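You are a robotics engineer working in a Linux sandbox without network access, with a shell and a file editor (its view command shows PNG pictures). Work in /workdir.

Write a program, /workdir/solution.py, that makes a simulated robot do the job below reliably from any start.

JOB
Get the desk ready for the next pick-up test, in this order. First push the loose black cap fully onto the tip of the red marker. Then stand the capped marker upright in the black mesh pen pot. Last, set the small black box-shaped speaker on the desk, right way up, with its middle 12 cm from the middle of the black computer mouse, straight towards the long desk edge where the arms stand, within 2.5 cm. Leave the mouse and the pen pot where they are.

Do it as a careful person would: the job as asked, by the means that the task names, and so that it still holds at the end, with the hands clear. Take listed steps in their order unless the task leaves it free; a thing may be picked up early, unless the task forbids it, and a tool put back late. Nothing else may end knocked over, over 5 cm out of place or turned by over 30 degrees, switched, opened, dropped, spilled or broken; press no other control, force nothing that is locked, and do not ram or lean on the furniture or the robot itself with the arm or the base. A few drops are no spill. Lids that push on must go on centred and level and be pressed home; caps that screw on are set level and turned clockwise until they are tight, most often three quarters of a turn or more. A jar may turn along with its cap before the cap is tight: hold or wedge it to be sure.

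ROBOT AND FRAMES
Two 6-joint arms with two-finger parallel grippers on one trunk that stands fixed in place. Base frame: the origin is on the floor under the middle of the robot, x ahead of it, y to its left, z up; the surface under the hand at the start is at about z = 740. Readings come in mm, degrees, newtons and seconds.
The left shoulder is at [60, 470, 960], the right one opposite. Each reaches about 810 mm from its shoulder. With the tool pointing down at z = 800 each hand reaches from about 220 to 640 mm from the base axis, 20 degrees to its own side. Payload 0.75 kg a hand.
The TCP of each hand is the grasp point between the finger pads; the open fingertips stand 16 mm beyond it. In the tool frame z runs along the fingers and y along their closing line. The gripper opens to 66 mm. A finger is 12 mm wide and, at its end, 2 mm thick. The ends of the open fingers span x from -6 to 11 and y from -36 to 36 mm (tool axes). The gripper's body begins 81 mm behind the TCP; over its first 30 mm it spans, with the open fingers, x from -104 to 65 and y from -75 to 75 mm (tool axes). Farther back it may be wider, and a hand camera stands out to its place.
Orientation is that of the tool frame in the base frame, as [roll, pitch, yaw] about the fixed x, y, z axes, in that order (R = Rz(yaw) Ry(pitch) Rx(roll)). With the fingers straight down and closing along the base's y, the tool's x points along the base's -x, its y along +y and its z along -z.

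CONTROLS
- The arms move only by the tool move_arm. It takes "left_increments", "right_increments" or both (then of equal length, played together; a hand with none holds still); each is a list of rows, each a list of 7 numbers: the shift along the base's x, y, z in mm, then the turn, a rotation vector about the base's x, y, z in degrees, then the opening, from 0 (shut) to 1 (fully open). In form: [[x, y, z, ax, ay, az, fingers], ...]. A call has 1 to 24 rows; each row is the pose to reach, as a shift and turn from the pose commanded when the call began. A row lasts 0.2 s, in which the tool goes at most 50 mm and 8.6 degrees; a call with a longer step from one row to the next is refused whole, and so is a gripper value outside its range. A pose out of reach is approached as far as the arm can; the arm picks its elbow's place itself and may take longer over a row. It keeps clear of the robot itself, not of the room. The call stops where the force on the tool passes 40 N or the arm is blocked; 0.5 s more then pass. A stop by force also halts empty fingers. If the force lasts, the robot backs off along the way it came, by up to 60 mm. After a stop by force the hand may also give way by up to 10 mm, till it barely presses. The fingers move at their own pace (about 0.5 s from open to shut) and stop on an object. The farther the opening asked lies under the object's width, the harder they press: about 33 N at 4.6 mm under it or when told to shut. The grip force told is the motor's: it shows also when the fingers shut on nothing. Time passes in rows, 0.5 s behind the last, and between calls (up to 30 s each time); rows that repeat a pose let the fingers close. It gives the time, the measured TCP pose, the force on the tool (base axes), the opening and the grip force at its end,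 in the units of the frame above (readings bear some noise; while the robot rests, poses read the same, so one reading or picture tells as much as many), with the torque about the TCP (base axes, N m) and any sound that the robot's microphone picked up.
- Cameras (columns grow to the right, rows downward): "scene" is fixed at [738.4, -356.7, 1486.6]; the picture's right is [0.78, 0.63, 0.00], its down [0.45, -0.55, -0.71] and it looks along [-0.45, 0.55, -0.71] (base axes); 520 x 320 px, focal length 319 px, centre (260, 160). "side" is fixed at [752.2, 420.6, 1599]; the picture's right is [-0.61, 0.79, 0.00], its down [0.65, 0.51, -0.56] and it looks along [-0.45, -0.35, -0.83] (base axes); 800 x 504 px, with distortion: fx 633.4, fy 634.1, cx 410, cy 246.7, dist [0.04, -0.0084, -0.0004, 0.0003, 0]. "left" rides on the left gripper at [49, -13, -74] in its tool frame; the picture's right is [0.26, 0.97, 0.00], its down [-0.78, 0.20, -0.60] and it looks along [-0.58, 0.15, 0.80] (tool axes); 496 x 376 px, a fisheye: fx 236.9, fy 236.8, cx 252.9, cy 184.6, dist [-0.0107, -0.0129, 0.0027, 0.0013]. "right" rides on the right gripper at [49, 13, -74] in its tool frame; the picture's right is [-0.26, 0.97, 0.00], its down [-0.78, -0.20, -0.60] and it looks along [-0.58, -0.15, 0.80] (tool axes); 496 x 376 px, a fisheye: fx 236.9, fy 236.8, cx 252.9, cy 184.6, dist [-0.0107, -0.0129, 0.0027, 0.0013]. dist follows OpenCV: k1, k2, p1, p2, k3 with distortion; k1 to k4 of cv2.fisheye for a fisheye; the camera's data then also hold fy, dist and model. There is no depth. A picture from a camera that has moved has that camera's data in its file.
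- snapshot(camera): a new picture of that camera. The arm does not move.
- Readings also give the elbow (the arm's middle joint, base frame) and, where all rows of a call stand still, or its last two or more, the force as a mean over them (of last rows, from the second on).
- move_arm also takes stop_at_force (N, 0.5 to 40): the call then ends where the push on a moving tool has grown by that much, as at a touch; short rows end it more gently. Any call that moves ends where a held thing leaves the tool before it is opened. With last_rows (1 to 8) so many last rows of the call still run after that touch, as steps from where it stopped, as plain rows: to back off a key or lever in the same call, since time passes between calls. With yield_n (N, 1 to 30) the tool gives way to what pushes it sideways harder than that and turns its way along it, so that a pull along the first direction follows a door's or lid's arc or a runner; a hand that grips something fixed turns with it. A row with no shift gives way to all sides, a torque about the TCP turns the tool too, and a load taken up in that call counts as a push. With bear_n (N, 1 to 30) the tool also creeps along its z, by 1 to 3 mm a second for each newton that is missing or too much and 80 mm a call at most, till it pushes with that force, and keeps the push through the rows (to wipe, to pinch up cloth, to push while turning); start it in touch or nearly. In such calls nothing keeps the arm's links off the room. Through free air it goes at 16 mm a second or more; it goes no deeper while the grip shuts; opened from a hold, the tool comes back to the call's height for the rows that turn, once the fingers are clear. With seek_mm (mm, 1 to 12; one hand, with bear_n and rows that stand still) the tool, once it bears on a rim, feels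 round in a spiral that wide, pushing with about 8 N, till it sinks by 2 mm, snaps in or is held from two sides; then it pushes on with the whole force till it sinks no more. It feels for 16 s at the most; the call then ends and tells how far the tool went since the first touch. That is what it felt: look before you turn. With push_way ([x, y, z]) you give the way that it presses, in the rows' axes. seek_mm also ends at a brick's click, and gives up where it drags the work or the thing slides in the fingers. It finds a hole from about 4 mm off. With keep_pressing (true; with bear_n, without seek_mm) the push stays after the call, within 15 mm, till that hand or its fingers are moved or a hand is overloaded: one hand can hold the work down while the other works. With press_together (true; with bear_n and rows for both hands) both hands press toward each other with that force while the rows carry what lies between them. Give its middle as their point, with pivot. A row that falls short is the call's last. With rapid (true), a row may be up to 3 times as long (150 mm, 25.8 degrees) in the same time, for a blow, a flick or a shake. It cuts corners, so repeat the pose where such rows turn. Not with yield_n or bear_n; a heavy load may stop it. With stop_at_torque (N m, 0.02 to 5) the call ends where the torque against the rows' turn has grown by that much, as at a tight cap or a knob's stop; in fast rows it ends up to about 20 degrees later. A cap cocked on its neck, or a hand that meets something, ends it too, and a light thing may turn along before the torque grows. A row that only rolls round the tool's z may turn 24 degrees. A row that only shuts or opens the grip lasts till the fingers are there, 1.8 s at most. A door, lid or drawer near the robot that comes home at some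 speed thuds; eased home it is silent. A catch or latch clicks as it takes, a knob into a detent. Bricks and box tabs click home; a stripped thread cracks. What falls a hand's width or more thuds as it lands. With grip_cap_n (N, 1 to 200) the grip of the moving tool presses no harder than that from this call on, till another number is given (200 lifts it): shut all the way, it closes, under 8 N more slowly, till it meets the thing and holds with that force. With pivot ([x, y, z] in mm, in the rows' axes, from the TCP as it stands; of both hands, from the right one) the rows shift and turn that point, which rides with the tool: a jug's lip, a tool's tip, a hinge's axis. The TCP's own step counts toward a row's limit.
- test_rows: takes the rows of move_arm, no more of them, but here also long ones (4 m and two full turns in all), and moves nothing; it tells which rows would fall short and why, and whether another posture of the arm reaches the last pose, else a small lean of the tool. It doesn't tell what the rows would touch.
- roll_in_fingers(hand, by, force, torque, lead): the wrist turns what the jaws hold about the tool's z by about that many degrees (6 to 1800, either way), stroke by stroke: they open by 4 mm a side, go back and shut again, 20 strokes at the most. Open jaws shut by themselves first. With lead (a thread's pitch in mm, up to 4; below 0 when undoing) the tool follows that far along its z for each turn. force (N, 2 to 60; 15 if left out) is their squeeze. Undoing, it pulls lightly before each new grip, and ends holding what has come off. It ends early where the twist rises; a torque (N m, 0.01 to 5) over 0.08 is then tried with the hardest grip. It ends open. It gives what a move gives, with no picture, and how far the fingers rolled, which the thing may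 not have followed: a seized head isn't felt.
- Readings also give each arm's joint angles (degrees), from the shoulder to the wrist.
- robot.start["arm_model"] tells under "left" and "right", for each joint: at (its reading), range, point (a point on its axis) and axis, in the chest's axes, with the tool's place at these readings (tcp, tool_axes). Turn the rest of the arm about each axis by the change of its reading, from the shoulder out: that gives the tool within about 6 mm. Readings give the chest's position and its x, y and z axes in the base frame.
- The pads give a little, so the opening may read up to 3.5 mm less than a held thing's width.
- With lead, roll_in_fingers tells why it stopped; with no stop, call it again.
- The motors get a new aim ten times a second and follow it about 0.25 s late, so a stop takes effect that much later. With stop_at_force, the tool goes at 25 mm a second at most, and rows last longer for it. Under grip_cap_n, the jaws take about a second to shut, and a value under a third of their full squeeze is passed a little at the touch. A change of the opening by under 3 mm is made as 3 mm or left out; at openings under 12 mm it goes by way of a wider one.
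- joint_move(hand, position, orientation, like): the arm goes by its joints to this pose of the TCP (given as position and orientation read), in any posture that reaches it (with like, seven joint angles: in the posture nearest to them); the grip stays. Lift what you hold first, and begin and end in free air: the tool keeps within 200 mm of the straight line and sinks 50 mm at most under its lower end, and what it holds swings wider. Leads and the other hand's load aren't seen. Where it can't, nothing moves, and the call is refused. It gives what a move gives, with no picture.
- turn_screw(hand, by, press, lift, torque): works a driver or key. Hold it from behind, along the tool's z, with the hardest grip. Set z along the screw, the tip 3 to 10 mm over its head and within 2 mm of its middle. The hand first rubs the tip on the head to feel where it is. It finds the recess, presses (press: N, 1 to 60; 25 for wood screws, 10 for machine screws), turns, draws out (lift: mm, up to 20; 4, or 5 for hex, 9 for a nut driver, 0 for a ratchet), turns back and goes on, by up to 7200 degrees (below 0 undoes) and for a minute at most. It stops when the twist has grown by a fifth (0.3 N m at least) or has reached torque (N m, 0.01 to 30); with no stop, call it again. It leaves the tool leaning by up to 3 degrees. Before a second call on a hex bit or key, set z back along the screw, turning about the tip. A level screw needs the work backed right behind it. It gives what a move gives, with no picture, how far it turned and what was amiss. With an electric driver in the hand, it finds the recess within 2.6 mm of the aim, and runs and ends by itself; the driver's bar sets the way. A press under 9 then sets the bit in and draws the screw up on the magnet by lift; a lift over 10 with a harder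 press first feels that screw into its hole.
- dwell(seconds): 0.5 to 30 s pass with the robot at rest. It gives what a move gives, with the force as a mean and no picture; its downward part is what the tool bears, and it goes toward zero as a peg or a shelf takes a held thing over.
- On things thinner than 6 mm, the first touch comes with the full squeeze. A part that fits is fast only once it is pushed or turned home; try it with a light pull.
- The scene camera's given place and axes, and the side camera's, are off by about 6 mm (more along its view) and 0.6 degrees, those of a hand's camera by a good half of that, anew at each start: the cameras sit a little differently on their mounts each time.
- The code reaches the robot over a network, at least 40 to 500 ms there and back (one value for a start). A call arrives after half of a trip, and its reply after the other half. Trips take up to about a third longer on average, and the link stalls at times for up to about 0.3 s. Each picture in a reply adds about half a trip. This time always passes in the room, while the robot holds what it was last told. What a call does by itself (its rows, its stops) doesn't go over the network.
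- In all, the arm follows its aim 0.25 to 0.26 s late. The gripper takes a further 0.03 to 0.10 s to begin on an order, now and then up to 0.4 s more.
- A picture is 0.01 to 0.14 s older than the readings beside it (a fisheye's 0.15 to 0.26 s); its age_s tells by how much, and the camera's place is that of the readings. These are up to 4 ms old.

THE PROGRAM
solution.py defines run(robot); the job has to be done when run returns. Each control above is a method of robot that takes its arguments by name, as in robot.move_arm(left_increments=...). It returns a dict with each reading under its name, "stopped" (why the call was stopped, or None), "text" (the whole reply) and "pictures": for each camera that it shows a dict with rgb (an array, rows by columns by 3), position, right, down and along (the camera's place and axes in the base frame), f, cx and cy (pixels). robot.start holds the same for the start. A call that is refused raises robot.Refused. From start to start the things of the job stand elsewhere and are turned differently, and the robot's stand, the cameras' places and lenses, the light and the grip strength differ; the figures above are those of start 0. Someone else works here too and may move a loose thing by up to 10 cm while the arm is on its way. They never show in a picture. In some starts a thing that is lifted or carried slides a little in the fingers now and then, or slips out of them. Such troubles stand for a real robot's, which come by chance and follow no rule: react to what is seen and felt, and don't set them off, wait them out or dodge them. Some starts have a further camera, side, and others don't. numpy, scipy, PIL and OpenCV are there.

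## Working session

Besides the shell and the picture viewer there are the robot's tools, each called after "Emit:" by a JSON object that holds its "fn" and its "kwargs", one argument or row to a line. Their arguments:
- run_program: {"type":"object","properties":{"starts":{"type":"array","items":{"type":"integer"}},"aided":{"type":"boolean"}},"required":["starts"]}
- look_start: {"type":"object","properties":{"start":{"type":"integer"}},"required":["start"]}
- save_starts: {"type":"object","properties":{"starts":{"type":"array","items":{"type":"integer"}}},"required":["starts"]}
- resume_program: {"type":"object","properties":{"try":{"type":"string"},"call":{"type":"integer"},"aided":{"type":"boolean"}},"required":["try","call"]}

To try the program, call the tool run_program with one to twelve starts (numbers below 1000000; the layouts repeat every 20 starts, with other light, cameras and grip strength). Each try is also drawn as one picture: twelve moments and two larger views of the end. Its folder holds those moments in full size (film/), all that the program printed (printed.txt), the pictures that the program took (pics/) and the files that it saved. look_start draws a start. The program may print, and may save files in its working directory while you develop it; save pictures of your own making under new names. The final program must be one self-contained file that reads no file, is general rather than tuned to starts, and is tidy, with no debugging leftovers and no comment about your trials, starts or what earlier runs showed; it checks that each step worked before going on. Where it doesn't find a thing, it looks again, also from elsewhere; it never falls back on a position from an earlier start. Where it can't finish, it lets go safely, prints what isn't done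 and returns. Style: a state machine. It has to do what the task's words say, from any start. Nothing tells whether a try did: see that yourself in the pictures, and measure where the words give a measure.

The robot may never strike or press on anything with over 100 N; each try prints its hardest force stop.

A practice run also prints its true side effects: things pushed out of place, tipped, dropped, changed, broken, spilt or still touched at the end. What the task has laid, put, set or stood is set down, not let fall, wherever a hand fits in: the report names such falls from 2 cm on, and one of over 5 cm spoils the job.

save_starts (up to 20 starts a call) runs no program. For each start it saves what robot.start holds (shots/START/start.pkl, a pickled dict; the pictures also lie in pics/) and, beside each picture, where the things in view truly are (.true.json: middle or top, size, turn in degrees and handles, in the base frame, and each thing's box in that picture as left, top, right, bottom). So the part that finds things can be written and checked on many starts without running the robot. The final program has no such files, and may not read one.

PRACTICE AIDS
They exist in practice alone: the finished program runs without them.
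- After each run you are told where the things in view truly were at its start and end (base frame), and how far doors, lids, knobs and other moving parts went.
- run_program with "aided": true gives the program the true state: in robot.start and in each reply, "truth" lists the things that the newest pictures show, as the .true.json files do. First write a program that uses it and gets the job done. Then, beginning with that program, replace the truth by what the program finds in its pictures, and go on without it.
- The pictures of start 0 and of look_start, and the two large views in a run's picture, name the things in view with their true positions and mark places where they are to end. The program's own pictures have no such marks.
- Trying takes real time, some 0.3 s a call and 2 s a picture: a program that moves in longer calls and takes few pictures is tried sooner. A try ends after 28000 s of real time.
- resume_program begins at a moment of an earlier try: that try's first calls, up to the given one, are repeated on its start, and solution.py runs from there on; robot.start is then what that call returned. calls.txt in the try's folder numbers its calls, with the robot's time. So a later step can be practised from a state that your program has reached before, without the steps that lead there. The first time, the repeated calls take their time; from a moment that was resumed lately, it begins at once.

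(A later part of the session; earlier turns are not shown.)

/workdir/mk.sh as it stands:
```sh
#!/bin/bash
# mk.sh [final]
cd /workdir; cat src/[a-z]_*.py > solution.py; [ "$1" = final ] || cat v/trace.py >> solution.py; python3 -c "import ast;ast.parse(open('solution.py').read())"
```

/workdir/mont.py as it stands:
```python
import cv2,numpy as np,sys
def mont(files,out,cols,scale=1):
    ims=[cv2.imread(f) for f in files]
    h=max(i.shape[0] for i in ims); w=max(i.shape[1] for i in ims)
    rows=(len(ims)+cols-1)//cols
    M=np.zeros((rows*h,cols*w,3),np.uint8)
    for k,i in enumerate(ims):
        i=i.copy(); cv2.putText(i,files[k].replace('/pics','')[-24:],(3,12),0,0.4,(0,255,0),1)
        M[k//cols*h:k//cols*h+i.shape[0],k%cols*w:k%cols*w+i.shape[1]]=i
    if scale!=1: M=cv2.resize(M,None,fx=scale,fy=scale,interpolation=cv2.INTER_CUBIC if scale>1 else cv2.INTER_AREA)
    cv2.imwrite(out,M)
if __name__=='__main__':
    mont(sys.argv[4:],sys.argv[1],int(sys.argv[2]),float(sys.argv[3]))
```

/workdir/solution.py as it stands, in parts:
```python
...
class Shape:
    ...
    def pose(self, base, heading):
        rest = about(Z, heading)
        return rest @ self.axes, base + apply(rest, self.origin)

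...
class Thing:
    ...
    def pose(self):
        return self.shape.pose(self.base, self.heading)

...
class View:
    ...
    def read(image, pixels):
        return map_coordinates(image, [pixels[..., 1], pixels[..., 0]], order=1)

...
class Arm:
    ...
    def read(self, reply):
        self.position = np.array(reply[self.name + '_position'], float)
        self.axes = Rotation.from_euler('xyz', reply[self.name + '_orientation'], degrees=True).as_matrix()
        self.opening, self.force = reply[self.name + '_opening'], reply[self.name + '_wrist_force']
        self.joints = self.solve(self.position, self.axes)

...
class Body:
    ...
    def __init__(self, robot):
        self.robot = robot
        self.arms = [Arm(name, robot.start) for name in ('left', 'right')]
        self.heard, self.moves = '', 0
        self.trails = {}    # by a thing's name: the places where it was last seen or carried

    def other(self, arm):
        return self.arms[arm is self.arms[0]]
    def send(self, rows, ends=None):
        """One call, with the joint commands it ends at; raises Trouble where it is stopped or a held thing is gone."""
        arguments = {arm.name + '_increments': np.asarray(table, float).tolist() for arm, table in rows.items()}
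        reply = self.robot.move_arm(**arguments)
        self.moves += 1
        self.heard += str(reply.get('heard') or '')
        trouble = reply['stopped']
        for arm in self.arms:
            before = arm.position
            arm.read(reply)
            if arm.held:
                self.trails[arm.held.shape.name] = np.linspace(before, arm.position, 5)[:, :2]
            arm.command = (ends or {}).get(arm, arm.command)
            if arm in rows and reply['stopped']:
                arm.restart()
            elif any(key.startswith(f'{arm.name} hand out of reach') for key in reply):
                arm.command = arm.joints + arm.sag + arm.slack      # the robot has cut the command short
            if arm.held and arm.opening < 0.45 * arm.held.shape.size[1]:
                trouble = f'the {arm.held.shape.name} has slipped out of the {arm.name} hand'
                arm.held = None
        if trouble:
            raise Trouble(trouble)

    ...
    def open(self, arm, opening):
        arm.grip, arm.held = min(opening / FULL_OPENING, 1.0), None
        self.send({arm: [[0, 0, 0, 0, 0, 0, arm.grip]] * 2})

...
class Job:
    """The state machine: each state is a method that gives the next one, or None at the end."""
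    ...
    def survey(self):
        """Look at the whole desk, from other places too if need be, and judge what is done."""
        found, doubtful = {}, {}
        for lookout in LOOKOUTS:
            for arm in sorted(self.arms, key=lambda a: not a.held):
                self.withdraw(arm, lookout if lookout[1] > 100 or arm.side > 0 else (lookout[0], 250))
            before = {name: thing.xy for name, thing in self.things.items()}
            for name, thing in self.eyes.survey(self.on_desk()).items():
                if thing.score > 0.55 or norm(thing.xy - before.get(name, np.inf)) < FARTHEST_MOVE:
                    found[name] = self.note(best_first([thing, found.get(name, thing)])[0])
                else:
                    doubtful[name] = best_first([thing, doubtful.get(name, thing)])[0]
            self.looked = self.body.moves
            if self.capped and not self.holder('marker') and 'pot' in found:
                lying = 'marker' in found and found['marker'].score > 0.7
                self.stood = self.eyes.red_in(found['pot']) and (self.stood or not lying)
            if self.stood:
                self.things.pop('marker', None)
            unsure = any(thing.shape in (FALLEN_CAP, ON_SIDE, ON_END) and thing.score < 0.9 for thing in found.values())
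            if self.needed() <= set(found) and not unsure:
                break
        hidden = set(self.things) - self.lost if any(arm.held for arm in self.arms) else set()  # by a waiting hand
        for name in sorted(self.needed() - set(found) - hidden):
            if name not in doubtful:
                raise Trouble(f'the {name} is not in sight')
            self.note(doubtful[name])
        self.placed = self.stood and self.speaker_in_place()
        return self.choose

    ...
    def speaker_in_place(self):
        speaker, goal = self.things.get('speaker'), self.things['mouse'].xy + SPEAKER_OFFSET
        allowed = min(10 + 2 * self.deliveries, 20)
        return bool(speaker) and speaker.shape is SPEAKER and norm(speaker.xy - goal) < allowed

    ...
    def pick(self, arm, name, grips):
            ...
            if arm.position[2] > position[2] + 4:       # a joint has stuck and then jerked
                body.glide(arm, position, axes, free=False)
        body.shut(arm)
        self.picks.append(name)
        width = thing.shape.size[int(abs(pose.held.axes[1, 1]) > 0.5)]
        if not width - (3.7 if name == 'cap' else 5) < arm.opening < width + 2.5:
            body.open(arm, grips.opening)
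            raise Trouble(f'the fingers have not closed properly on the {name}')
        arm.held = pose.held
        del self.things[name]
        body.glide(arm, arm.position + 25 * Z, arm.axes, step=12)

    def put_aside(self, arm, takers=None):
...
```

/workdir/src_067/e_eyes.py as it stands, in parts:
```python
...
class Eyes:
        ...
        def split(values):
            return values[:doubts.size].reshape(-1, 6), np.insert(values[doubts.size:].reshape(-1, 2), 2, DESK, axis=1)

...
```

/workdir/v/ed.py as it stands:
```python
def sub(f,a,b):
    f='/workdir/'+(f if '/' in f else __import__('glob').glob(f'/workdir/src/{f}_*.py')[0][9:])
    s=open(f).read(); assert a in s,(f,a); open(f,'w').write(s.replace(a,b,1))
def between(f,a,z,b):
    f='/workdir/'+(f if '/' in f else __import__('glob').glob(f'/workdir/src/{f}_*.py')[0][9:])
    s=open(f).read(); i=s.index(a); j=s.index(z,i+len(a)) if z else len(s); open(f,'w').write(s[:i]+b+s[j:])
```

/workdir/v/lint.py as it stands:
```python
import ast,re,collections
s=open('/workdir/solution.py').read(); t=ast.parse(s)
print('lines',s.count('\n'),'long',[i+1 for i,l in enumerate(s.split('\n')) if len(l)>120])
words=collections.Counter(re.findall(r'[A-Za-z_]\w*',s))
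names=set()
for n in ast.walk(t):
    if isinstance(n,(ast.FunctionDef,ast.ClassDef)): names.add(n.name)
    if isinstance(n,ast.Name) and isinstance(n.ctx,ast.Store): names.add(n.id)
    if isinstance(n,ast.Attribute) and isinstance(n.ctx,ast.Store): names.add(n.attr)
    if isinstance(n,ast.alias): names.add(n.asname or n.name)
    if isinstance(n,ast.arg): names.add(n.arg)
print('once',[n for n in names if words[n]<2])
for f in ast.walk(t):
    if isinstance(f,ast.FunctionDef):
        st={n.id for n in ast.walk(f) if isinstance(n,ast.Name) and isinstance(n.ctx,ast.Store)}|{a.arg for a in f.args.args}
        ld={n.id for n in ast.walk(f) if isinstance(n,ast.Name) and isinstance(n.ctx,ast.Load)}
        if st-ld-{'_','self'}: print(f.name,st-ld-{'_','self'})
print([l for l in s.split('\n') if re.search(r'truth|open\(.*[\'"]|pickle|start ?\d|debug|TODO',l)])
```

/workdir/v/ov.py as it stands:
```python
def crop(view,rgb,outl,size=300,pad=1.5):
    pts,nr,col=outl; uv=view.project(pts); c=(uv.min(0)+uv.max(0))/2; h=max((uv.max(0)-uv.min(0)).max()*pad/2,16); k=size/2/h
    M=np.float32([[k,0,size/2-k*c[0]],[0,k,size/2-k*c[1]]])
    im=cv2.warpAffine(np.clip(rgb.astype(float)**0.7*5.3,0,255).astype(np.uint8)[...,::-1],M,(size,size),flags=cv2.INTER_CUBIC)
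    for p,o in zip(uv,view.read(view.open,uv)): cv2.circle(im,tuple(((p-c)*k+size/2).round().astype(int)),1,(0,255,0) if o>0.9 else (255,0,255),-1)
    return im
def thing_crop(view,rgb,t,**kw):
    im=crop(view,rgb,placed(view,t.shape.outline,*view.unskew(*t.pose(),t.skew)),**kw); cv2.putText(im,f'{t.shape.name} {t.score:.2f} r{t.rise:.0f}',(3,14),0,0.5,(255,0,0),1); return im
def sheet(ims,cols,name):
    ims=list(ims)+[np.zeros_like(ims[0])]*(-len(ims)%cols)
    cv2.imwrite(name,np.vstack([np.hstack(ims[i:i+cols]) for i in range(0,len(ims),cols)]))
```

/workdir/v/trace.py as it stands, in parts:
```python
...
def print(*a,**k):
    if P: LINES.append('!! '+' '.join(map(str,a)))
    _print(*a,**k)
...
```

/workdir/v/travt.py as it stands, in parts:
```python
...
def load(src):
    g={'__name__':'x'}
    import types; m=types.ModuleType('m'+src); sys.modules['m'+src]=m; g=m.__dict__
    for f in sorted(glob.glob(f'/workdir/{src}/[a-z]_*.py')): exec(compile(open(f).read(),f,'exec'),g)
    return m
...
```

```bash
cd /workdir && python3 - <<'E'
exec(open('/workdir/v/ed.py').read())
sub('d',"""        self.trails = {}    # by a thing's name: the places where it was last seen or carried
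""","""        self.trails = {}        # by a thing's name: the places where it was last seen or carried
        self.dropped = set()    # the names of things that lie as they fell
""")
sub('d',"""                trouble = f'the {arm.held.shape.name} has slipped out of the {arm.name} hand'
""","""                trouble = f'the {arm.held.shape.name} has slipped out of the {arm.name} hand'
                self.dropped.add(arm.held.shape.name)
""")
sub('h',"""        self.placed = self.stood and self.speaker_in_place()
""","""        self.placed = self.stood and 'speaker' not in self.body.dropped and self.speaker_in_place()
""")
sub('h',"""        arm.held = pose.held
        del self.things[name]
""","""        arm.held = pose.held
        body.dropped.discard(name)
        del self.things[name]
""")
E
./mk.sh final && python3 v/lint.py; diff keep_069.py solution.py; cp solution.py cand_071.py; cat v/x_resume.py; sed -n 240,275p runs/069_start425/calls.txt | tr '\n' ';'
```

```text
lines 1966 long []
once []
[]
724c724,725
<         self.trails = {}    # by a thing's name: the places where it was last seen or carried
---
>         self.trails = {}        # by a thing's name: the places where it was last seen or carried
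>         self.dropped = set()    # the names of things that lie as they fell
747a749
>                 self.dropped.add(arm.held.shape.name)
1596c1598
<         self.placed = self.stood and self.speaker_in_place()
---
>         self.placed = self.stood and 'speaker' not in self.body.dropped and self.speaker_in_place()
1881a1884
>         body.dropped.discard(name)

NOSIDE=False
_run=run
class Late:
    def __init__(s,r):
        old=pickle.load(open('/workdir/shots/1/start.pkl','rb')); s.Refused=r.Refused; s.move_arm=r.move_arm; s.snapshot=r.snapshot
        s.start={**{k:old[k] for k in ('arm_model','chest position')},**r.start}
        s.start['pictures']={c:r.snapshot(camera=c)['pictures'][c] for c in ('scene','side','left','right')}
_begin=Job.begin
def begin(self):
    self.capped=self.stood=True; _begin(self); return self.survey
Job.begin=begin
def run(robot): _run(Late(robot))
240 454.3 s snapshot;241 454.6 s snapshot;242 455.1 s snapshot;243 459.3 s snapshot;244 461.0 s move_arm;245 462.1 s move_arm;246 463.3 s move_arm;247 464.4 s move_arm;248 465.6 s move_arm;249 466.9 s move_arm;250 468.0 s move_arm;251 469.4 s move_arm;252 470.7 s move_arm;253 472.1 s move_arm;254 472.3 s snapshot;255 474.1 s move_arm;256 475.2 s move_arm;257 476.4 s move_arm;258 476.6 s snapshot;259 478.0 s move_arm;260 479.7 s move_arm;261 479.9 s snapshot;262 480.3 s snapshot;263 480.7 s snapshot;264 481.1 s snapshot;265 489.8 s move_arm;266 490.1 s snapshot;267 490.4 s snapshot;268 490.8 s snapshot;269 491.2 s snapshot;270 501.7 s move_arm;271 501.9 s snapshot;272 502.3 s snapshot;273 502.7 s snapshot;274 503.0 s snapshot;
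```

View /workdir/runs/069_start425/film.png

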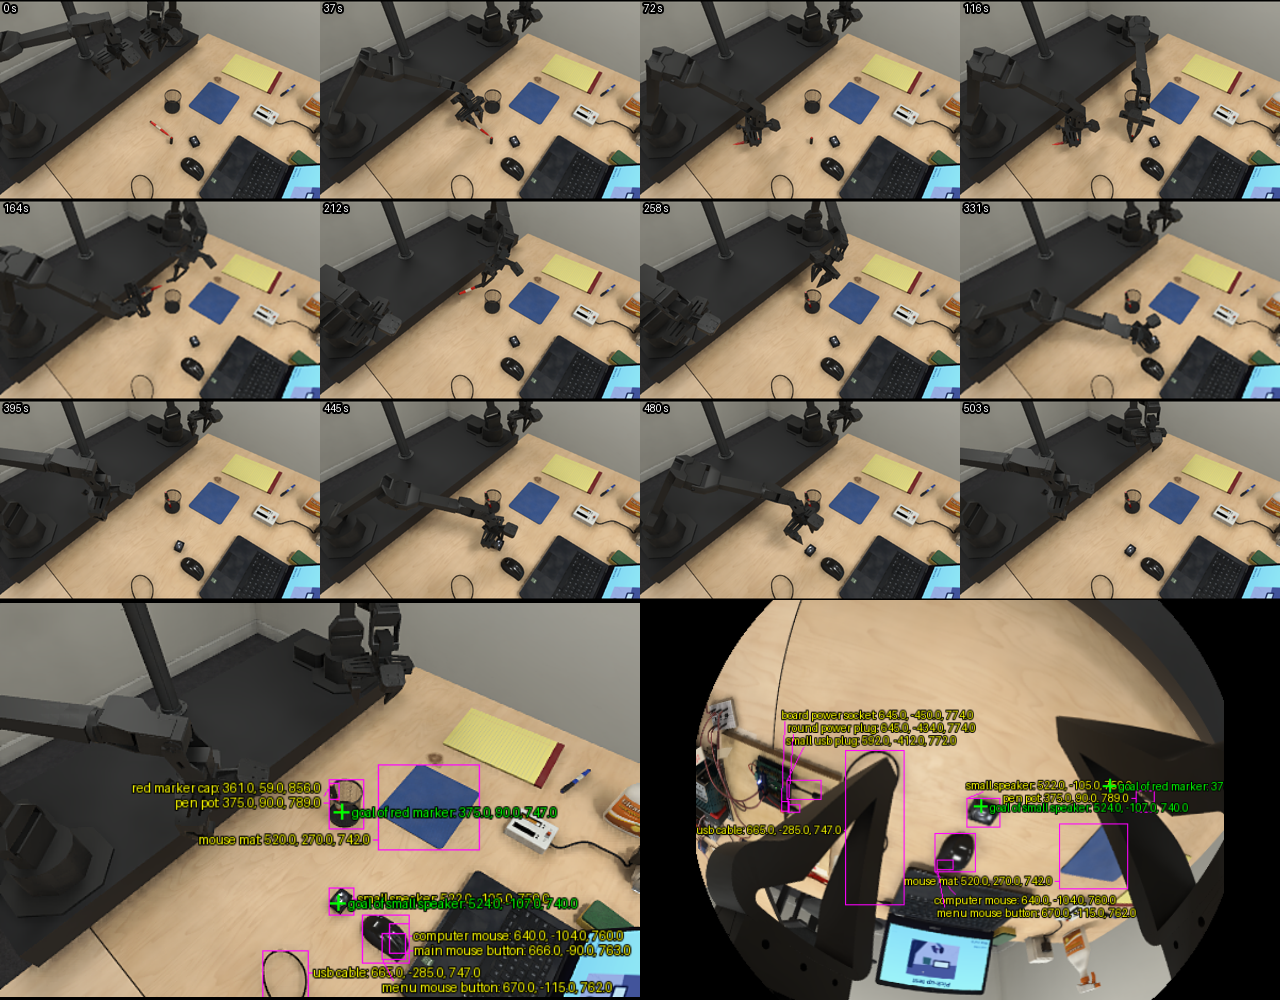

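```bash
cd /workdir && ls runs/069_start425/pics | grep png | sort -n | tail -62 | tr '\n' ' '; ls runs/069_start425/film; sed -n 165,197p runs/069_start425/calls.txt | tr '\n' ';'; cat v/mont.py | head -30
```

```text
186_side.png 187_left.png 188_right.png 190_scene.png 191_side.png 192_left.png 193_right.png 195_scene.png 196_side.png 197_left.png 198_right.png 210_scene.png 211_side.png 212_left.png 213_right.png 216_scene.png 217_side.png 218_left.png 219_right.png 221_scene.png 222_side.png 223_left.png 224_right.png 227_scene.png 228_side.png 229_left.png 230_right.png 232_scene.png 233_side.png 234_left.png 235_right.png 237_scene.png 238_side.png 239_left.png 240_right.png 242_scene.png 243_side.png 244_left.png 245_right.png 259_scene.png 260_side.png 261_left.png 262_right.png 264_scene.png 265_side.png 266_left.png 267_right.png 268_right.png 279_right.png 283_right.png 287_scene.png 288_side.png 289_left.png 290_right.png 292_scene.png 293_side.png 294_left.png 295_right.png 297_scene.png 298_side.png 299_left.png 300_right.png 00_0s.png
01_37s.png
02_72s.png
03_116s.png
04_164s.png
05_212s.png
06_258s.png
07_331s.png
08_395s.png
09_445s.png
10_480s.png
11_503s.png
165 293.2 s snapshot;166 303.8 s move_arm;167 304.0 s snapshot;168 304.4 s snapshot;169 304.7 s snapshot;170 305.1 s snapshot;171 312.9 s move_arm;172 313.1 s snapshot;173 313.5 s snapshot;174 313.9 s snapshot;175 314.4 s snapshot;176 323.4 s move_arm;177 326.7 s move_arm;178 327.9 s move_arm;179 329.6 s move_arm;180 330.9 s move_arm;181 332.0 s move_arm;182 334.7 s move_arm;183 336.4 s move_arm;184 338.6 s move_arm;185 341.9 s move_arm;186 342.1 s snapshot;187 342.5 s snapshot;188 342.9 s snapshot;189 343.2 s snapshot;190 352.8 s move_arm;191 357.3 s move_arm;192 357.6 s snapshot;193 358.0 s snapshot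;194 358.4 s snapshot;195 358.7 s snapshot;196 365.2 s move_arm;197 365.5 s snapshot;# mont.py RUN call... : the pictures taken at these calls
import sys,cv2,numpy as np,glob,pickle
run=glob.glob(f'/workdir/runs/{sys.argv[1]}*')[0]
log=pickle.load(open(run+'/log.pkl','rb'))
files={c:sorted(glob.glob(f'{run}/pics/*_{c}.png'),key=lambda f:int(f.split('/')[-1].split('_')[0])) for c in('left','right','scene','side')}
at={}
for i,(n,k,r) in enumerate(log):
    for c in (r.get('pictures') or {}): at.setdefault(i,[]).append(files[c].pop(0))
ims=[]
for n in sys.argv[2:]:
    im=cv2.imread(at[int(n)][0]); h=400; im=cv2.resize(im,(int(im.shape[1]*h/im.shape[0]),h)); cv2.putText(im,n,(3,14),0,0.5,(0,255,0),1); ims.append(im)
cv2.imwrite('/workdir/v/a.png',np.hstack(ims))
```

```bash
cd /workdir && python3 - <<'E'
import cv2,numpy as np
d='runs/069_start425/pics/'
rows=[['198_right','213_right','219_right','245_right'],['262_right','268_right','279_right','283_right']]
out=[]
for r in rows:
    ims=[]
    for n in r:
        im=cv2.imread(d+n+'.png')[:, 40:456]; im=cv2.resize(im,(374,338)); cv2.putText(im,n,(3,14),0,0.5,(0,255,0),1); ims.append(im)
    out.append(np.hstack(ims))
ims=[]
for n in ['211_side','217_side','222_side','260_side']:
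    im=cv2.imread(d+n+'.png')[120:380,170:458]; im=cv2.resize(im,(374,338)); cv2.putText(im,n,(3,14),0,0.5,(0,255,0),1); ims.append(im)
out.append(np.hstack(ims))
cv2.imwrite('v/a.png',np.vstack(out))
E
for n in 198 213 219 224 230 245 262 268 279 283 290; do python3 -c "
import json;j=json.load(open('/workdir/runs/069_start425/pics/${n}_right.json'));print($n,j['position'])"; done
```

```text
198 [499.2, -96.7, 818.2]
213 [515.9, -69.5, 786.1]
219 [451.3, -54.0, 866.5]
224 [451.6, -53.8, 867.0]
230 [285.9, -258.0, 1081.8]
245 [439.7, -69.8, 855.1]
262 [460.5, -64.0, 827.1]
268 [443.9, -87.6, 835.1]
279 [445.2, -86.4, 823.7]
283 [444.5, -86.5, 841.7]
290 [421.3, -87.1, 895.5]
```

View /workdir/v/a.png

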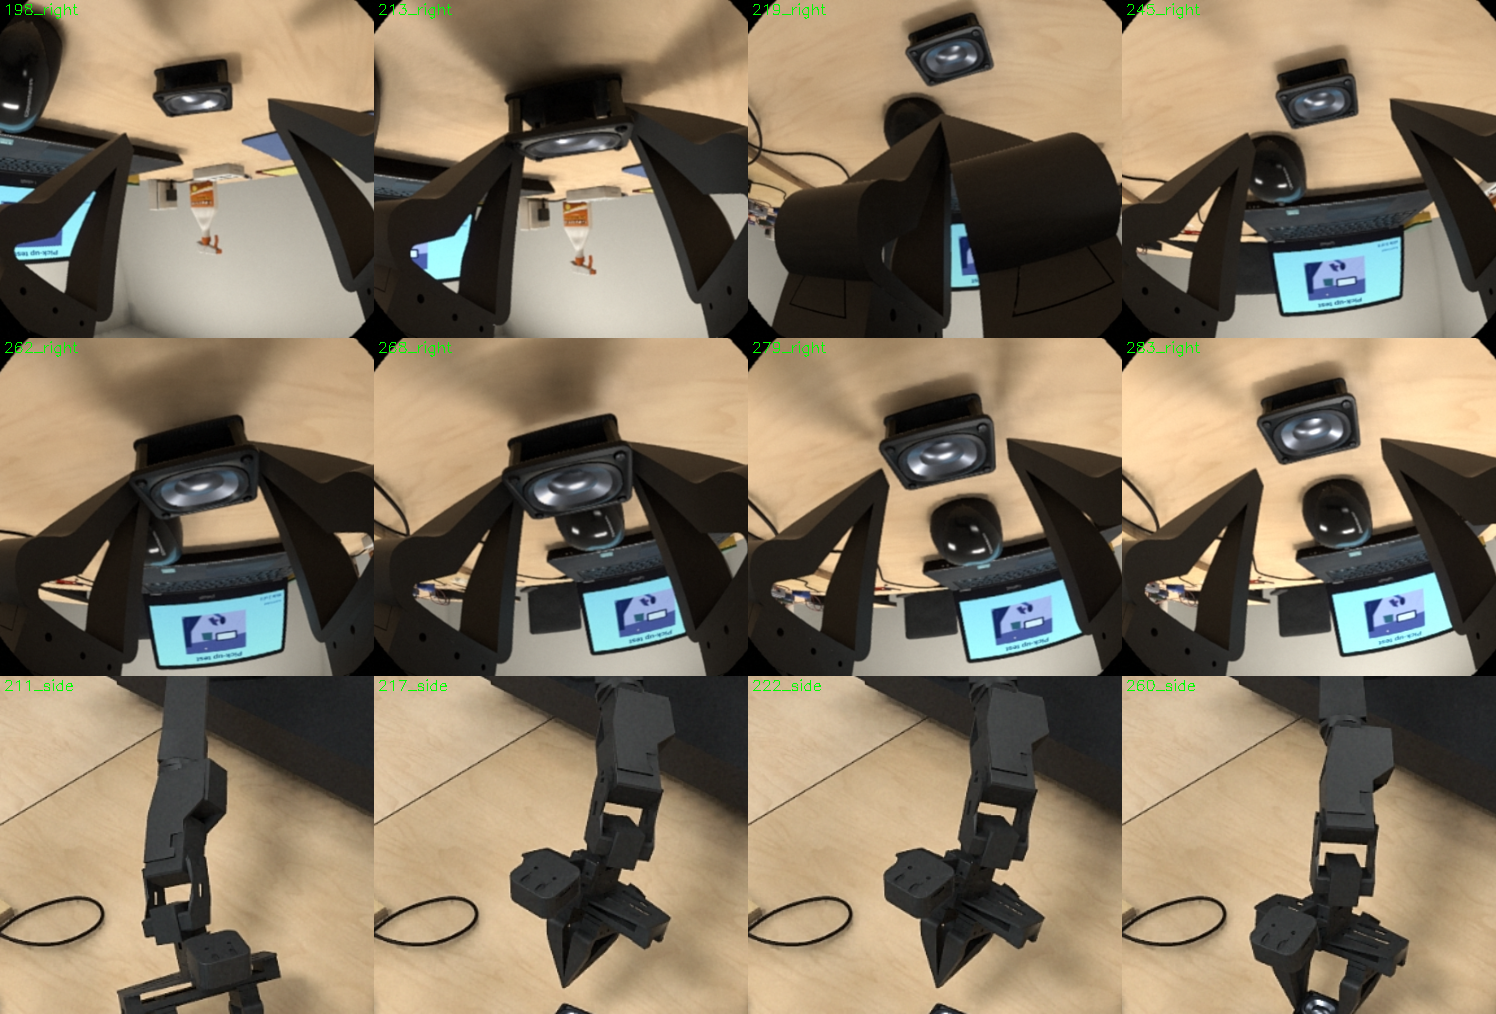

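```bash
cd /workdir && ls runs/*/log.pkl | sed 's#runs/##;s#_start.*##' | uniq -c | tail -12; cat v/mc2.py; cat v/lib.py | head -20
```

```text
      1 051
     12 052
     12 053
     12 056
     12 057
      6 058
      6 059
      6 065
      2 066
      1 067
      1 068
      1 070
# mc2.py N thing: shift a thing; can the speaker be taken and delivered with the marker in the pot; can the marker be stood
exec(open('/workdir/v/mc.py').read().split("def one")[0])
def one(k):
    J=Job(Rob(k)); out=[]
    for th in scenes(k,N,NAME):
        th=dict(th); m=th.pop('marker'); c=th.pop('cap'); J.things=th; J.stood=True
        r=J.route('speaker',J.arms,lambda a,h:J.delivery(a,h).cost)
        d=min(J.delivery(a,plan_grasp(a,th['speaker'],g,[]).held).cost for a in J.arms for g in grip_sets(SPEAKER))
        J.stood=False
        s=min(J.standing(a,with_cap_on(plan_grasp(a,c,g,[]).held)).cost for a in J.arms for g in grip_sets(CAP))
        out.append((k,*th[NAME].xy,r.cost,d,s))
    return out
if __name__=='__main__':
    N,NAME=int(sys.argv[1]),sys.argv[2]
    with Pool(os.cpu_count()) as p: o=np.array(sum(p.map(one,range(20)),[]))
    np.save(f'/tmp/mc2_{NAME}.npy',o); np.set_printoptions(precision=1,suppress=True,linewidth=200)
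    for i,n in enumerate(['route','delivery','stand']): print(NAME,n,'inf',np.isinf(o[:,3+i]).mean().round(3),'>40',(o[:,3+i]>40).mean().round(3),'>20',(o[:,3+i]>20).mean().round(3))
    print(o[(o[:,3:]>40).any(1)][:40])
import sys,time,pickle,json,glob
for f in sorted(glob.glob('/workdir/src/[a-y]_*.py')): exec(compile(open(f).read(),f,'exec'))
exec(open('/workdir/v/ov.py').read())
np.set_printoptions(precision=1,suppress=True,linewidth=200)
NAMES={'marker':'red marker','cap':'red marker cap','mouse':'computer mouse','speaker':'small speaker','pot':'pen pot'}
def truth(s):
    th={}
    for c in('scene','side'):
        for t in json.load(open(f'/workdir/shots/{s}/pics/000_{c}.true.json'))['things']: th[t['name']]=t
    return th
class Fake:
    def __init__(s,k): s.start=pickle.load(open(f'/workdir/shots/{k}/start.pkl','rb'))
```

```bash
cd /workdir && cat > v/carry.py <<'E'
# height of the TCP over its set-down height, near the last set-down of the speaker, from the logged rows
import glob,pickle,numpy as np
np.set_printoptions(precision=0,suppress=True,linewidth=200)
for f in sorted(glob.glob('/workdir/runs/05[2-9]*/log.pkl')):
    log=pickle.load(open(f,'rb')); mv=[(k,r) for n,k,r in log if n!='snapshot']
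    best=None
    for h in('left','right'):
        held=[i for i,(k,r) in enumerate(mv) if 30<r[h+'_opening']<48 and r[h+'_grip_force']>8]
        if held and (best is None or held[-1]>best[1][-1]): best=h,held
    if not best: continue
    h,held=best; j=held[-1]; i=j
    while i-1 in held: i-=1
    end=np.array(mv[j][1][h+'_position']); pts=[]
    for a in range(i+1,j+1):
        rows=mv[a][0].get(h+'_increments')
        if rows:
            p0=np.array(mv[a-1][1][h+'_position']); p1=np.array(mv[a][1][h+'_position']); rows=np.array(rows)[:,:3]
            pts+=list(p0+rows+np.linspace(0,1,len(rows)+1)[1:,None]*(p1-p0-rows[-1]))
    pts=np.array(pts)-end; d=np.hypot(*pts[:,:2].T)
    print(f.split('/')[3],'max all %.0f'%pts[:,2].max(),'within 60: %.0f'%pts[d<60,2].max(),'within 30: %.0f'%pts[d<30,2].max(),'rows>50: %d/%d'%((pts[:,2]>50).sum(),len(pts)))
E
python3 v/carry.py
```

```text
052_start132 max all 129 within 60: 129 within 30: 129 rows>50: 51/113
052_start133 max all 127 within 60: 127 within 30: 127 rows>50: 28/55
052_start134 max all 1 within 60: 1 within 30: 1 rows>50: 0/4
052_start135 max all 66 within 60: 66 within 30: 66 rows>50: 13/43
052_start137 max all 80 within 60: 80 within 30: 80 rows>50: 7/33
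052_start139 max all 204 within 60: 204 within 30: 105 rows>50: 43/92
052_start140 max all 116 within 60: 116 within 30: 116 rows>50: 39/77
052_start141 max all 207 within 60: 186 within 30: 160 rows>50: 54/107
052_start153 max all 32 within 60: 32 within 30: 32 rows>50: 0/13
052_start157 max all 25 within 60: 25 within 30: 25 rows>50: 0/16
052_start181 max all 198 within 60: 192 within 30: 192 rows>50: 53/97
053_start135 max all 30 within 60: 30 within 30: 30 rows>50: 0/34
053_start153 max all 81 within 60: 81 within 30: 81 rows>50: 15/98
053_start161 max all 200 within 60: 186 within 30: 186 rows>50: 53/101
053_start201 max all 191 within 60: 181 within 30: 154 rows>50: 58/104
053_start202 max all 85 within 60: 85 within 30: 85 rows>50: 45/136
053_start203 max all 29 within 60: 25 within 30: 25 rows>50: 0/38
053_start204 max all 84 within 60: 84 within 30: 84 rows>50: 31/93
053_start205 max all 67 within 60: 67 within 30: 67 rows>50: 7/66
053_start206 max all 77 within 60: 77 within 30: 77 rows>50: 12/79
053_start213 max all 139 within 60: 139 within 30: 124 rows>50: 40/94
053_start217 max all 39 within 60: 39 within 30: 39 rows>50: 0/32
053_start97 max all 21 within 60: 21 within 30: 21 rows>50: 0/18
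056_start260 max all 80 within 60: 80 within 30: 80 rows>50: 10/57
056_start261 max all 202 within 60: 189 within 30: 162 rows>50: 59/109
056_start263 max all 33 within 60: 33 within 30: 33 rows>50: 0/35
056_start264 max all 77 within 60: 77 within 30: 77 rows>50: 21/95
056_start266 max all 61 within 60: 61 within 30: 61 rows>50: 6/61
056_start268 max all 91 within 60: 91 within 30: 91 rows>50: 23/98
056_start269 max all 63 within 60: 36 within 30: 36 rows>50: 3/50
056_start271 max all 82 within 60: 64 within 30: 43 rows>50: 33/85
056_start273 max all 112 within 60: 112 within 30: 108 rows>50: 38/99
056_start274 max all 44 within 60: 44 within 30: 37 rows>50: 0/51
056_start277 max all 34 within 60: 34 within 30: 34 rows>50: 0/29
056_start278 max all 218 within 60: 218 within 30: 182 rows>50: 61/120
057_start280 max all 80 within 60: 80 within 30: 80 rows>50: 14/78
057_start281 max all 204 within 60: 191 within 30: 163 rows>50: 60/114
057_start282 max all 125 within 60: 125 within 30: 125 rows>50: 51/109
057_start283 max all 32 within 60: 32 within 30: 32 rows>50: 0/36
057_start285 max all 95 within 60: 95 within 30: 60 rows>50: 35/78
057_start287 max all 74 within 60: 74 within 30: 74 rows>50: 5/90
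057_start294 max all 29 within 60: 29 within 30: 29 rows>50: 0/23
057_start295 max all 30 within 60: 30 within 30: 30 rows>50: 0/46
057_start301 max all 197 within 60: 197 within 30: 168 rows>50: 59/120
057_start314 max all 56 within 60: 56 within 30: 40 rows>50: 8/49
057_start318 max all 226 within 60: 226 within 30: 190 rows>50: 60/110
058_start302 max all 166 within 60: 145 within 30: 111 rows>50: 50/125
058_start310 max all 122 within 60: 81 within 30: 45 rows>50: 55/103
058_start313 max all 109 within 60: 109 within 30: 104 rows>50: 34/111
058_start321 max all 32 within 60: 32 within 30: 32 rows>50: 0/35
058_start338 max all 220 within 60: 220 within 30: 184 rows>50: 68/127
059_start298 max all 218 within 60: 212 within 30: 212 rows>50: 64/113
059_start330 max all 140 within 60: 83 within 30: 45 rows>50: 62/98
059_start341 max all 28 within 60: 28 within 30: 28 rows>50: 0/26
059_start350 max all 26 within 60: 26 within 30: 26 rows>50: 0/24
059_start358 max all 215 within 60: 215 within 30: 180 rows>50: 61/112
059_start378 max all 182 within 60: 104 within 30: 95 rows>50: 53/107
```

```bash
cd /workdir && cat > v/carry2.py <<'E'
import glob,pickle,sys,numpy as np
np.set_printoptions(precision=0,suppress=True,linewidth=220)
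for name in sys.argv[1:]:
    log=pickle.load(open(f'/workdir/runs/{name}/log.pkl','rb')); mv=[(i,k,r) for i,(n,k,r) in enumerate(log) if n!='snapshot']
    best=None
    for h in('left','right'):
        held=[i for i,(_,k,r) in enumerate(mv) if 30<r[h+'_opening']<48 and r[h+'_grip_force']>8]
        if held and (best is None or held[-1]>best[1][-1]): best=h,held
    h,held=best; j=held[-1]; i=j
    while i-1 in held: i-=1
    print(name,h)
    for a in range(i,j+1):
        n,k,r=mv[a]; rows=k.get(h+'_increments')
        if rows: print(' ',n,np.array(r[h+'_position']),np.array(r[h+'_orientation']),len(rows),'zmax',round(mv[a-1][2][h+'_position'][2]+np.array(rows)[:,2].max()),r[h+'_opening'])
E
python3 v/carry2.py 057_start281 059_start358 057_start282 057_start280; grep -n "== take\|== place\|== pass" runs/059_start358/trace.txt | tail -4
```

```text
057_start281 left
  236 [636. 106. 765.] [-175.   38.  169.] 6 zmax 765 33.3
  237 [638. 107. 779.] [-175.   37.  169.] 13 zmax 825 33.0
  241 [557. -13. 952.] [-169.   49.  166.] 24 zmax 977 33.0
  242 [ 400. -111.  956.] [-173.   49.  154.] 24 zmax 953 33.0
  243 [378. -94. 803.] [176.  38. 145.] 8 zmax 926 33.0
  248 [371. -92. 778.] [176.  35. 147.] 13 zmax 836 33.0
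  249 [372. -92. 775.] [176.  36. 146.] 2 zmax 774 33.0
  250 [372. -91. 771.] [176.  36. 147.] 2 zmax 771 33.0
  251 [372. -92. 768.] [176.  36. 146.] 5 zmax 803 33.0
  252 [372. -92. 765.] [176.  36. 147.] 9 zmax 800 33.0
  253 [370. -93. 765.] [176.  36. 147.] 9 zmax 800 33.0
  254 [371. -92. 765.] [176.  35. 146.] 5 zmax 805 33.0
059_start358 left
  260 [632.  78. 756.] [-180.   34.  145.] 6 zmax 757 44.1
  261 [625.  84. 760.] [-180.   31.  144.] 13 zmax 807 44.1
  265 [545. -45. 952.] [-177.   47.  140.] 24 zmax 975 44.1
  266 [ 372. -147.  970.] [-173.   48.  135.] 24 zmax 964 44.1
  267 [ 348. -132.  805.] [-179.   35.  130.] 8 zmax 938 44.1
  272 [ 347. -125.  775.] [-179.   31.  131.] 13 zmax 841 44.1
  273 [ 346. -126.  769.] [-179.   31.  130.] 5 zmax 811 44.1
  274 [ 346. -124.  762.] [-180.   30.  130.] 2 zmax 766 44.1
  275 [ 346. -126.  762.] [-179.   31.  130.] 2 zmax 758 44.1
  276 [ 346. -126.  758.] [-179.   31.  130.] 2 zmax 757 44.1
  277 [ 348. -126.  757.] [-179.   31.  130.] 5 zmax 790 44.1
  278 [ 348. -127.  755.] [-179.   32.  130.] 9 zmax 791 44.1
  279 [ 348. -127.  755.] [-180.   31.  130.] 5 zmax 791 44.1
057_start282 left
  175 [606. 162. 762.] [178.  22. 143.] 6 zmax 762 34.0
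  176 [608. 160. 792.] [178.  23. 143.] 10 zmax 815 34.0
  180 [538.  17. 892.] [177.  31. 133.] 24 zmax 892 34.0
  181 [ 385. -112.  896.] [178.  31. 122.] 24 zmax 902 34.0
  182 [ 347. -107.  790.] [178.  21. 120.] 7 zmax 905 34.0
  187 [ 343. -119.  780.] [179.  22. 120.] 9 zmax 832 34.0
  188 [ 346. -114.  774.] [179.  21. 120.] 2 zmax 779 34.0
  189 [ 347. -114.  770.] [178.  21. 120.] 5 zmax 816 34.0
  190 [ 344. -110.  766.] [179.  20. 120.] 5 zmax 800 34.0
  191 [ 348. -116.  781.] [178.  21. 120.] 2 zmax 785 34.0
  192 [ 345. -119.  778.] [179.  22. 120.] 5 zmax 811 34.0
  193 [ 346. -119.  778.] [179.  22. 120.] 3 zmax 776 34.0
  194 [ 347. -120.  779.] [179.  23. 120.] 3 zmax 779 34.0
  195 [ 347. -121.  778.] [179.  23. 120.] 4 zmax 786 34.0
  196 [ 347. -117.  782.] [178.  22. 120.] 6 zmax 826 34.0
057_start280 left
  163 [586. 205. 757.] [179.  21. 119.] 6 zmax 757 33.3
  164 [586. 205. 781.] [179.  20. 119.] 4 zmax 788 33.3
  168 [426. -44. 787.] [177.  21. 128.] 23 zmax 820 33.3
  173 [430. -48. 781.] [178.  17. 128.] 13 zmax 836 33.3
  174 [429. -46. 778.] [178.  17. 128.] 2 zmax 777 33.3
  175 [428. -44. 770.] [178.  16. 128.] 2 zmax 773 33.3
  176 [429. -44. 766.] [178.  16. 128.] 5 zmax 800 33.3
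  177 [429. -45. 764.] [178.  17. 128.] 5 zmax 793 33.3
  178 [427. -44. 760.] [178.  16. 128.] 5 zmax 795 33.2
  179 [429. -46. 759.] [178.  17. 128.] 5 zmax 789 33.2
  180 [429. -48. 758.] [178.  17. 128.] 9 zmax 791 33.2
  181 [428. -46. 758.] [178.  16. 127.] 5 zmax 794 33.2
39:[93 170s] == take marker left 4.0 (28,) []
47:[118 230s] == take cap right 1.8 (-28,) []
88:[239 411s] == take speaker left 6.1 (-35,) []
96:[261 460s] == place_speaker
```

```bash
cd /workdir && ./mk.sh && cat v/x_resume.py >> solution.py && cat >> solution.py <<'E'
_begin2=Job.begin
def begin(self):
    self.body.dropped.add('speaker'); self.picks.append('speaker'); return _begin2(self)
Job.begin=begin
E
python3 -c "import ast;ast.parse(open('/workdir/solution.py').read())"
```

```text
(no output)
```

Emit:
{"fn": "resume_program", "kwargs": {
  "try": "069_start425",
  "call": 270
}}

```text
start 425: the program ran to its end; ended at 815 s after 186 calls; force stops 0; side effects: small speaker was let fall 4 cm into its place; picture: runs/071_start425/film.png
truly, at the start (base frame, mm): red marker middle [413.0, -50.0, 746.0], turned -90.0 degrees; pen pot middle [375.0, 90.0, 789.0], turned -26.0 degrees; small speaker middle [578.0, 1.0, 750.0], turned -27.0 degrees; desk top [595.0, -400.0, 740.0], turned -90.0 degrees; computer mouse middle [640.0, -104.0, 760.0], turned -89.0 degrees; red marker cap middle [500.0, -70.0, 765.0], turned -90.0 degrees; mouse mat middle [520.0, 270.0, 742.0], turned -87.0 degrees
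truly, at the end (base frame, mm): red marker middle [365.0, 69.0, 807.0], turned -108.0 degrees; pen pot middle [375.0, 90.0, 789.0], turned -26.0 degrees; small speaker middle [525.0, -101.0, 750.0], turned 41.0 degrees; desk top [595.0, -400.0, 740.0], turned -90.0 degrees; computer mouse middle [640.0, -104.0, 760.0], turned -89.0 degrees; red marker cap middle [361.0, 59.0, 856.0], turned -129.0 degrees; mouse mat middle [520.0, 270.0, 742.0], turned -87.0 degrees; small usb plug middle [592.0, -412.0, 772.0], turned -2.0 degrees; board usb socket middle [591.0, -449.0, 772.0], slid to 0.0 (shut 0.0, open 0.0); usb cable middle [665.0, -285.0, 747.0]; menu mouse button middle [670.0, -115.0, 762.0], turned to -0.0 degrees (shut 0.0, open 2.0); round power plug middle [645.0, -434.0, 774.0], turned -2.0 degrees; main mouse button middle [666.0, -90.0, 763.0], turned to -0.0 degrees (shut 0.0, open 2.0); scroll wheel middle [671.0, -102.0, 761.0], turned to -0.0 degrees (shut 0.0, open 360.0)
truly, parts that move: main mouse button turns from 0 (shut) to 2 (open) degrees: -0 at the start, -0 to -0 on the way, -0 at the end; scroll wheel turns from 0 (shut) to 360 (open) degrees: -0 at the start, -0 to -0 on the way, -0 at the end; menu mouse button turns from 0 (shut) to 2 (open) degrees: -0 at the start, -0 to -0 on the way, -0 at the end; second alt key slides from 0 (shut) to 2 (open) mm: -0 at the start, -0 to -0 on the way, -0 at the end; second ctrl key slides from 0 (shut) to 2 (open) mm: -0 at the start, -0 to -0 on the way, -0 at the end; space key slides from 0 (shut) to 2 (open) mm: -0 at the start, -0 to -0 on the way, -0 at the end; board usb socket slides from 0 (shut) to 0 (open) mm: 0 at the start, 0 to 0 on the way, 0 at the end; board power socket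 slides from 0 (shut) to 0 (open) mm: 0 at the start, 0 to 0 on the way, 0 at the end
place_speaker: the speaker has slipped out of the right hand
The desk is ready.
183 calls, picks ['speaker', 'speaker', 'speaker', 'speaker'] pecks 0
```

```bash
cd /workdir && cp cand_071.py solution.py && cut -c1-200 runs/071_start425/trace.txt | grep -v "seen" 
```

```text
[0 502s] == survey
[4 502s]    red_in True
[4 502s] == take speaker right 1.6 (-24,) []
[14 534s]    close spe [ 521. -100.] h91 s0.81 z-0 skew [ 1.  -1.2 -0.4]
[19 542s]    close spe [ 520. -100.] h91 s0.82 z0 skew [ 0.9 -1.1 -0.5]
[25 555s]    touch 0.6 [2.4, 1.2, 11.0]
[27 558s]    shut right 33.5 21.3
[28 560s] == place_speaker
!! place_speaker: the speaker has slipped out of the right hand
[33 569s] == recover
[33 569s] == survey
[47 584s]    red_in True
[47 584s] == turn_speaker
[47 584s] == take speaker right 11.0 (42,) []
[58 610s]    close spe [527. -90.] h-6 s0.75 z-0 skew [ 2.7 -0.1 -1.2]
[63 617s]    close spe [527. -88.] h-6 s0.74 z-1 skew [ 3.2 -0.3 -1.3]
[68 630s]    shut right 44.5 21.5
[69 631s] == pass_on
[80 643s]    in_fingers [(0.83, array([-4.3, -0.1, -0.5, -0.7,  0. ])), (0.87, array([-7.1,  0.1, -1.4, -2.6, -0.2]))]
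[88 657s]    touch -0.6 [-15.3, -8.8, 10.3]
[93 663s]    in_fingers [(0.02, array([-2.4,  1.2,  1.5, -2.8,  0.5])), (0.58, array([  2.8,   2.8, -17.6,  -1.2,   0.7]))]
[95 665s]    in_fingers [(0.06, array([ 1.9,  1.9, -0. ,  0.2,  0.7])), (0.64, array([  3. ,   1.4, -32.9,   0.4,   0. ]))]
[97 669s] == survey
[111 688s]    red_in True
[111 688s] == take speaker right 1.0 (-10,) []
[121 711s]    close spe [477. -91.] h-161 s0.83 z1 skew [ 2.5 -0.5 -1.1]
[126 719s]    close spe [477. -91.] h-161 s0.81 z2 skew [ 3.2 -1.7 -1. ]
[137 741s]    touch 0.8 [6.5, 7.0, 13.2]
[139 745s]    shut right 33.5 21.0
[140 746s] == place_speaker
[150 756s]    in_fingers [(0.77, array([3.3, 0.2, 0.8, 2.4, 0. ])), (0.77, array([ 3.3,  0.2,  0.8,  2.6, -0.1]))]
[158 775s]    touch 0.8 [-6.5, -5.1, 9.2]
[162 780s]    in_fingers [(0.44, array([ 2.7, -4.4, -0.2,  0.6, -0.3])), (0.79, array([ -0.2,  -0.4, -13. ,  -0.4,  -0.3]))]
[165 784s]    in_fingers [(0.36, array([ 4.9, -8.2, -0.3,  0.3, -0.8])), (0.82, array([ -2.7,   0.4, -33.6,  -1.3,  -0.6]))]
[167 787s] == survey
[182 813s]    red_in True
!! The desk is ready.
!! 183 calls, picks ['speaker', 'speaker', 'speaker', 'speaker'] pecks 0
```

```bash
cd /workdir && cat v/mc.py; nproc
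```

```text
# mc.py N : shift a thing at random and see whether the planner can go on
import sys,glob,pickle,json,os
os.environ['OMP_NUM_THREADS']='1'; os.environ['OPENBLAS_NUM_THREADS']='1'
for f in sorted(glob.glob('/workdir/src/[a-z]_*.py')): exec(compile(open(f).read(),f,'exec'))
from multiprocessing import Pool
TN={'marker':('red marker',MARKER,90),'cap':('red marker cap',CAP,0),'mouse':('computer mouse',MOUSE,90),'speaker':('small speaker',SPEAKER,0),'pot':('pen pot',POT,0)}
class Rob:
    class Refused(Exception): pass
    def __init__(s,k): s.start=pickle.load(open(f'/workdir/shots/{k}/start.pkl','rb'))
def layout(k):
    T={}
    for f in glob.glob(f'/workdir/shots/{k}/pics/*.true.json'):
        j=json.load(open(f))
        for t in (j if isinstance(j,list) else j['things']): T[t['name']]=t
    return {n:Thing(s,np.array([*T[a]['centre'][:2],DESK]),T[a]['yaw']+y) for n,(a,s,y) in TN.items()}
def gap(a,b):
    s=np.array(a.shape.size); pts=grid(np.linspace(-.5,.5,21),np.linspace(-.5,.5,13),[0])*s
    pts=a.base+pts@about(Z,a.heading).T+3*Z
    pts=pts[a.distance(pts)<0.1]
    return b.distance(pts).min()
def scenes(k,n,name,least=7):
    rnd=np.random.default_rng(k); base=layout(k)
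    while n:
        a=rnd.uniform(0,2*np.pi); d=rnd.uniform(50,100); th=dict(base)
        th[name]=replace(th[name],base=th[name].base+[d*np.cos(a),d*np.sin(a),0])
        if min(gap(th[name],o) for m,o in th.items() if m!=name)>least: n-=1; yield th
def one(k):
    J=Job(Rob(k)); out=[]
    for th in scenes(k,N,NAME):
        J.things=th; c=lambda name,*w:min(plan_grasp(a,th[name],any_grips(th[name].shape),J.others(name,*w)).cost for a in J.arms)
        out.append((k,*th[NAME].xy,c('marker'),c('marker','cap'),c('marker','cap','speaker'),c('cap'),c('cap','marker'),c('speaker','marker','cap')))
    return out
if __name__=='__main__':
    N,NAME=int(sys.argv[1]),sys.argv[2]
    with Pool(os.cpu_count()) as p: o=np.array(sum(p.map(one,range(20)),[]))
    np.save(f'/tmp/mc_{NAME}.npy',o); np.set_printoptions(precision=1,suppress=True,linewidth=200)
    for i,n in enumerate(['marker','marker w/o cap','marker w/o cap,speaker','cap','cap w/o marker','speaker']): print(n,'inf',np.isinf(o[:,3+i]).mean().round(3),'>20',(o[:,3+i]>20).mean().round(3),'>10',(o[:,3+i]>10).mean().round(3))
    print(o[np.isinf(o[:,4])|np.isinf(o[:,7])|np.isinf(o[:,8])|(np.isinf(o[:,3])&np.isinf(o[:,6]))][:25])
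2
```

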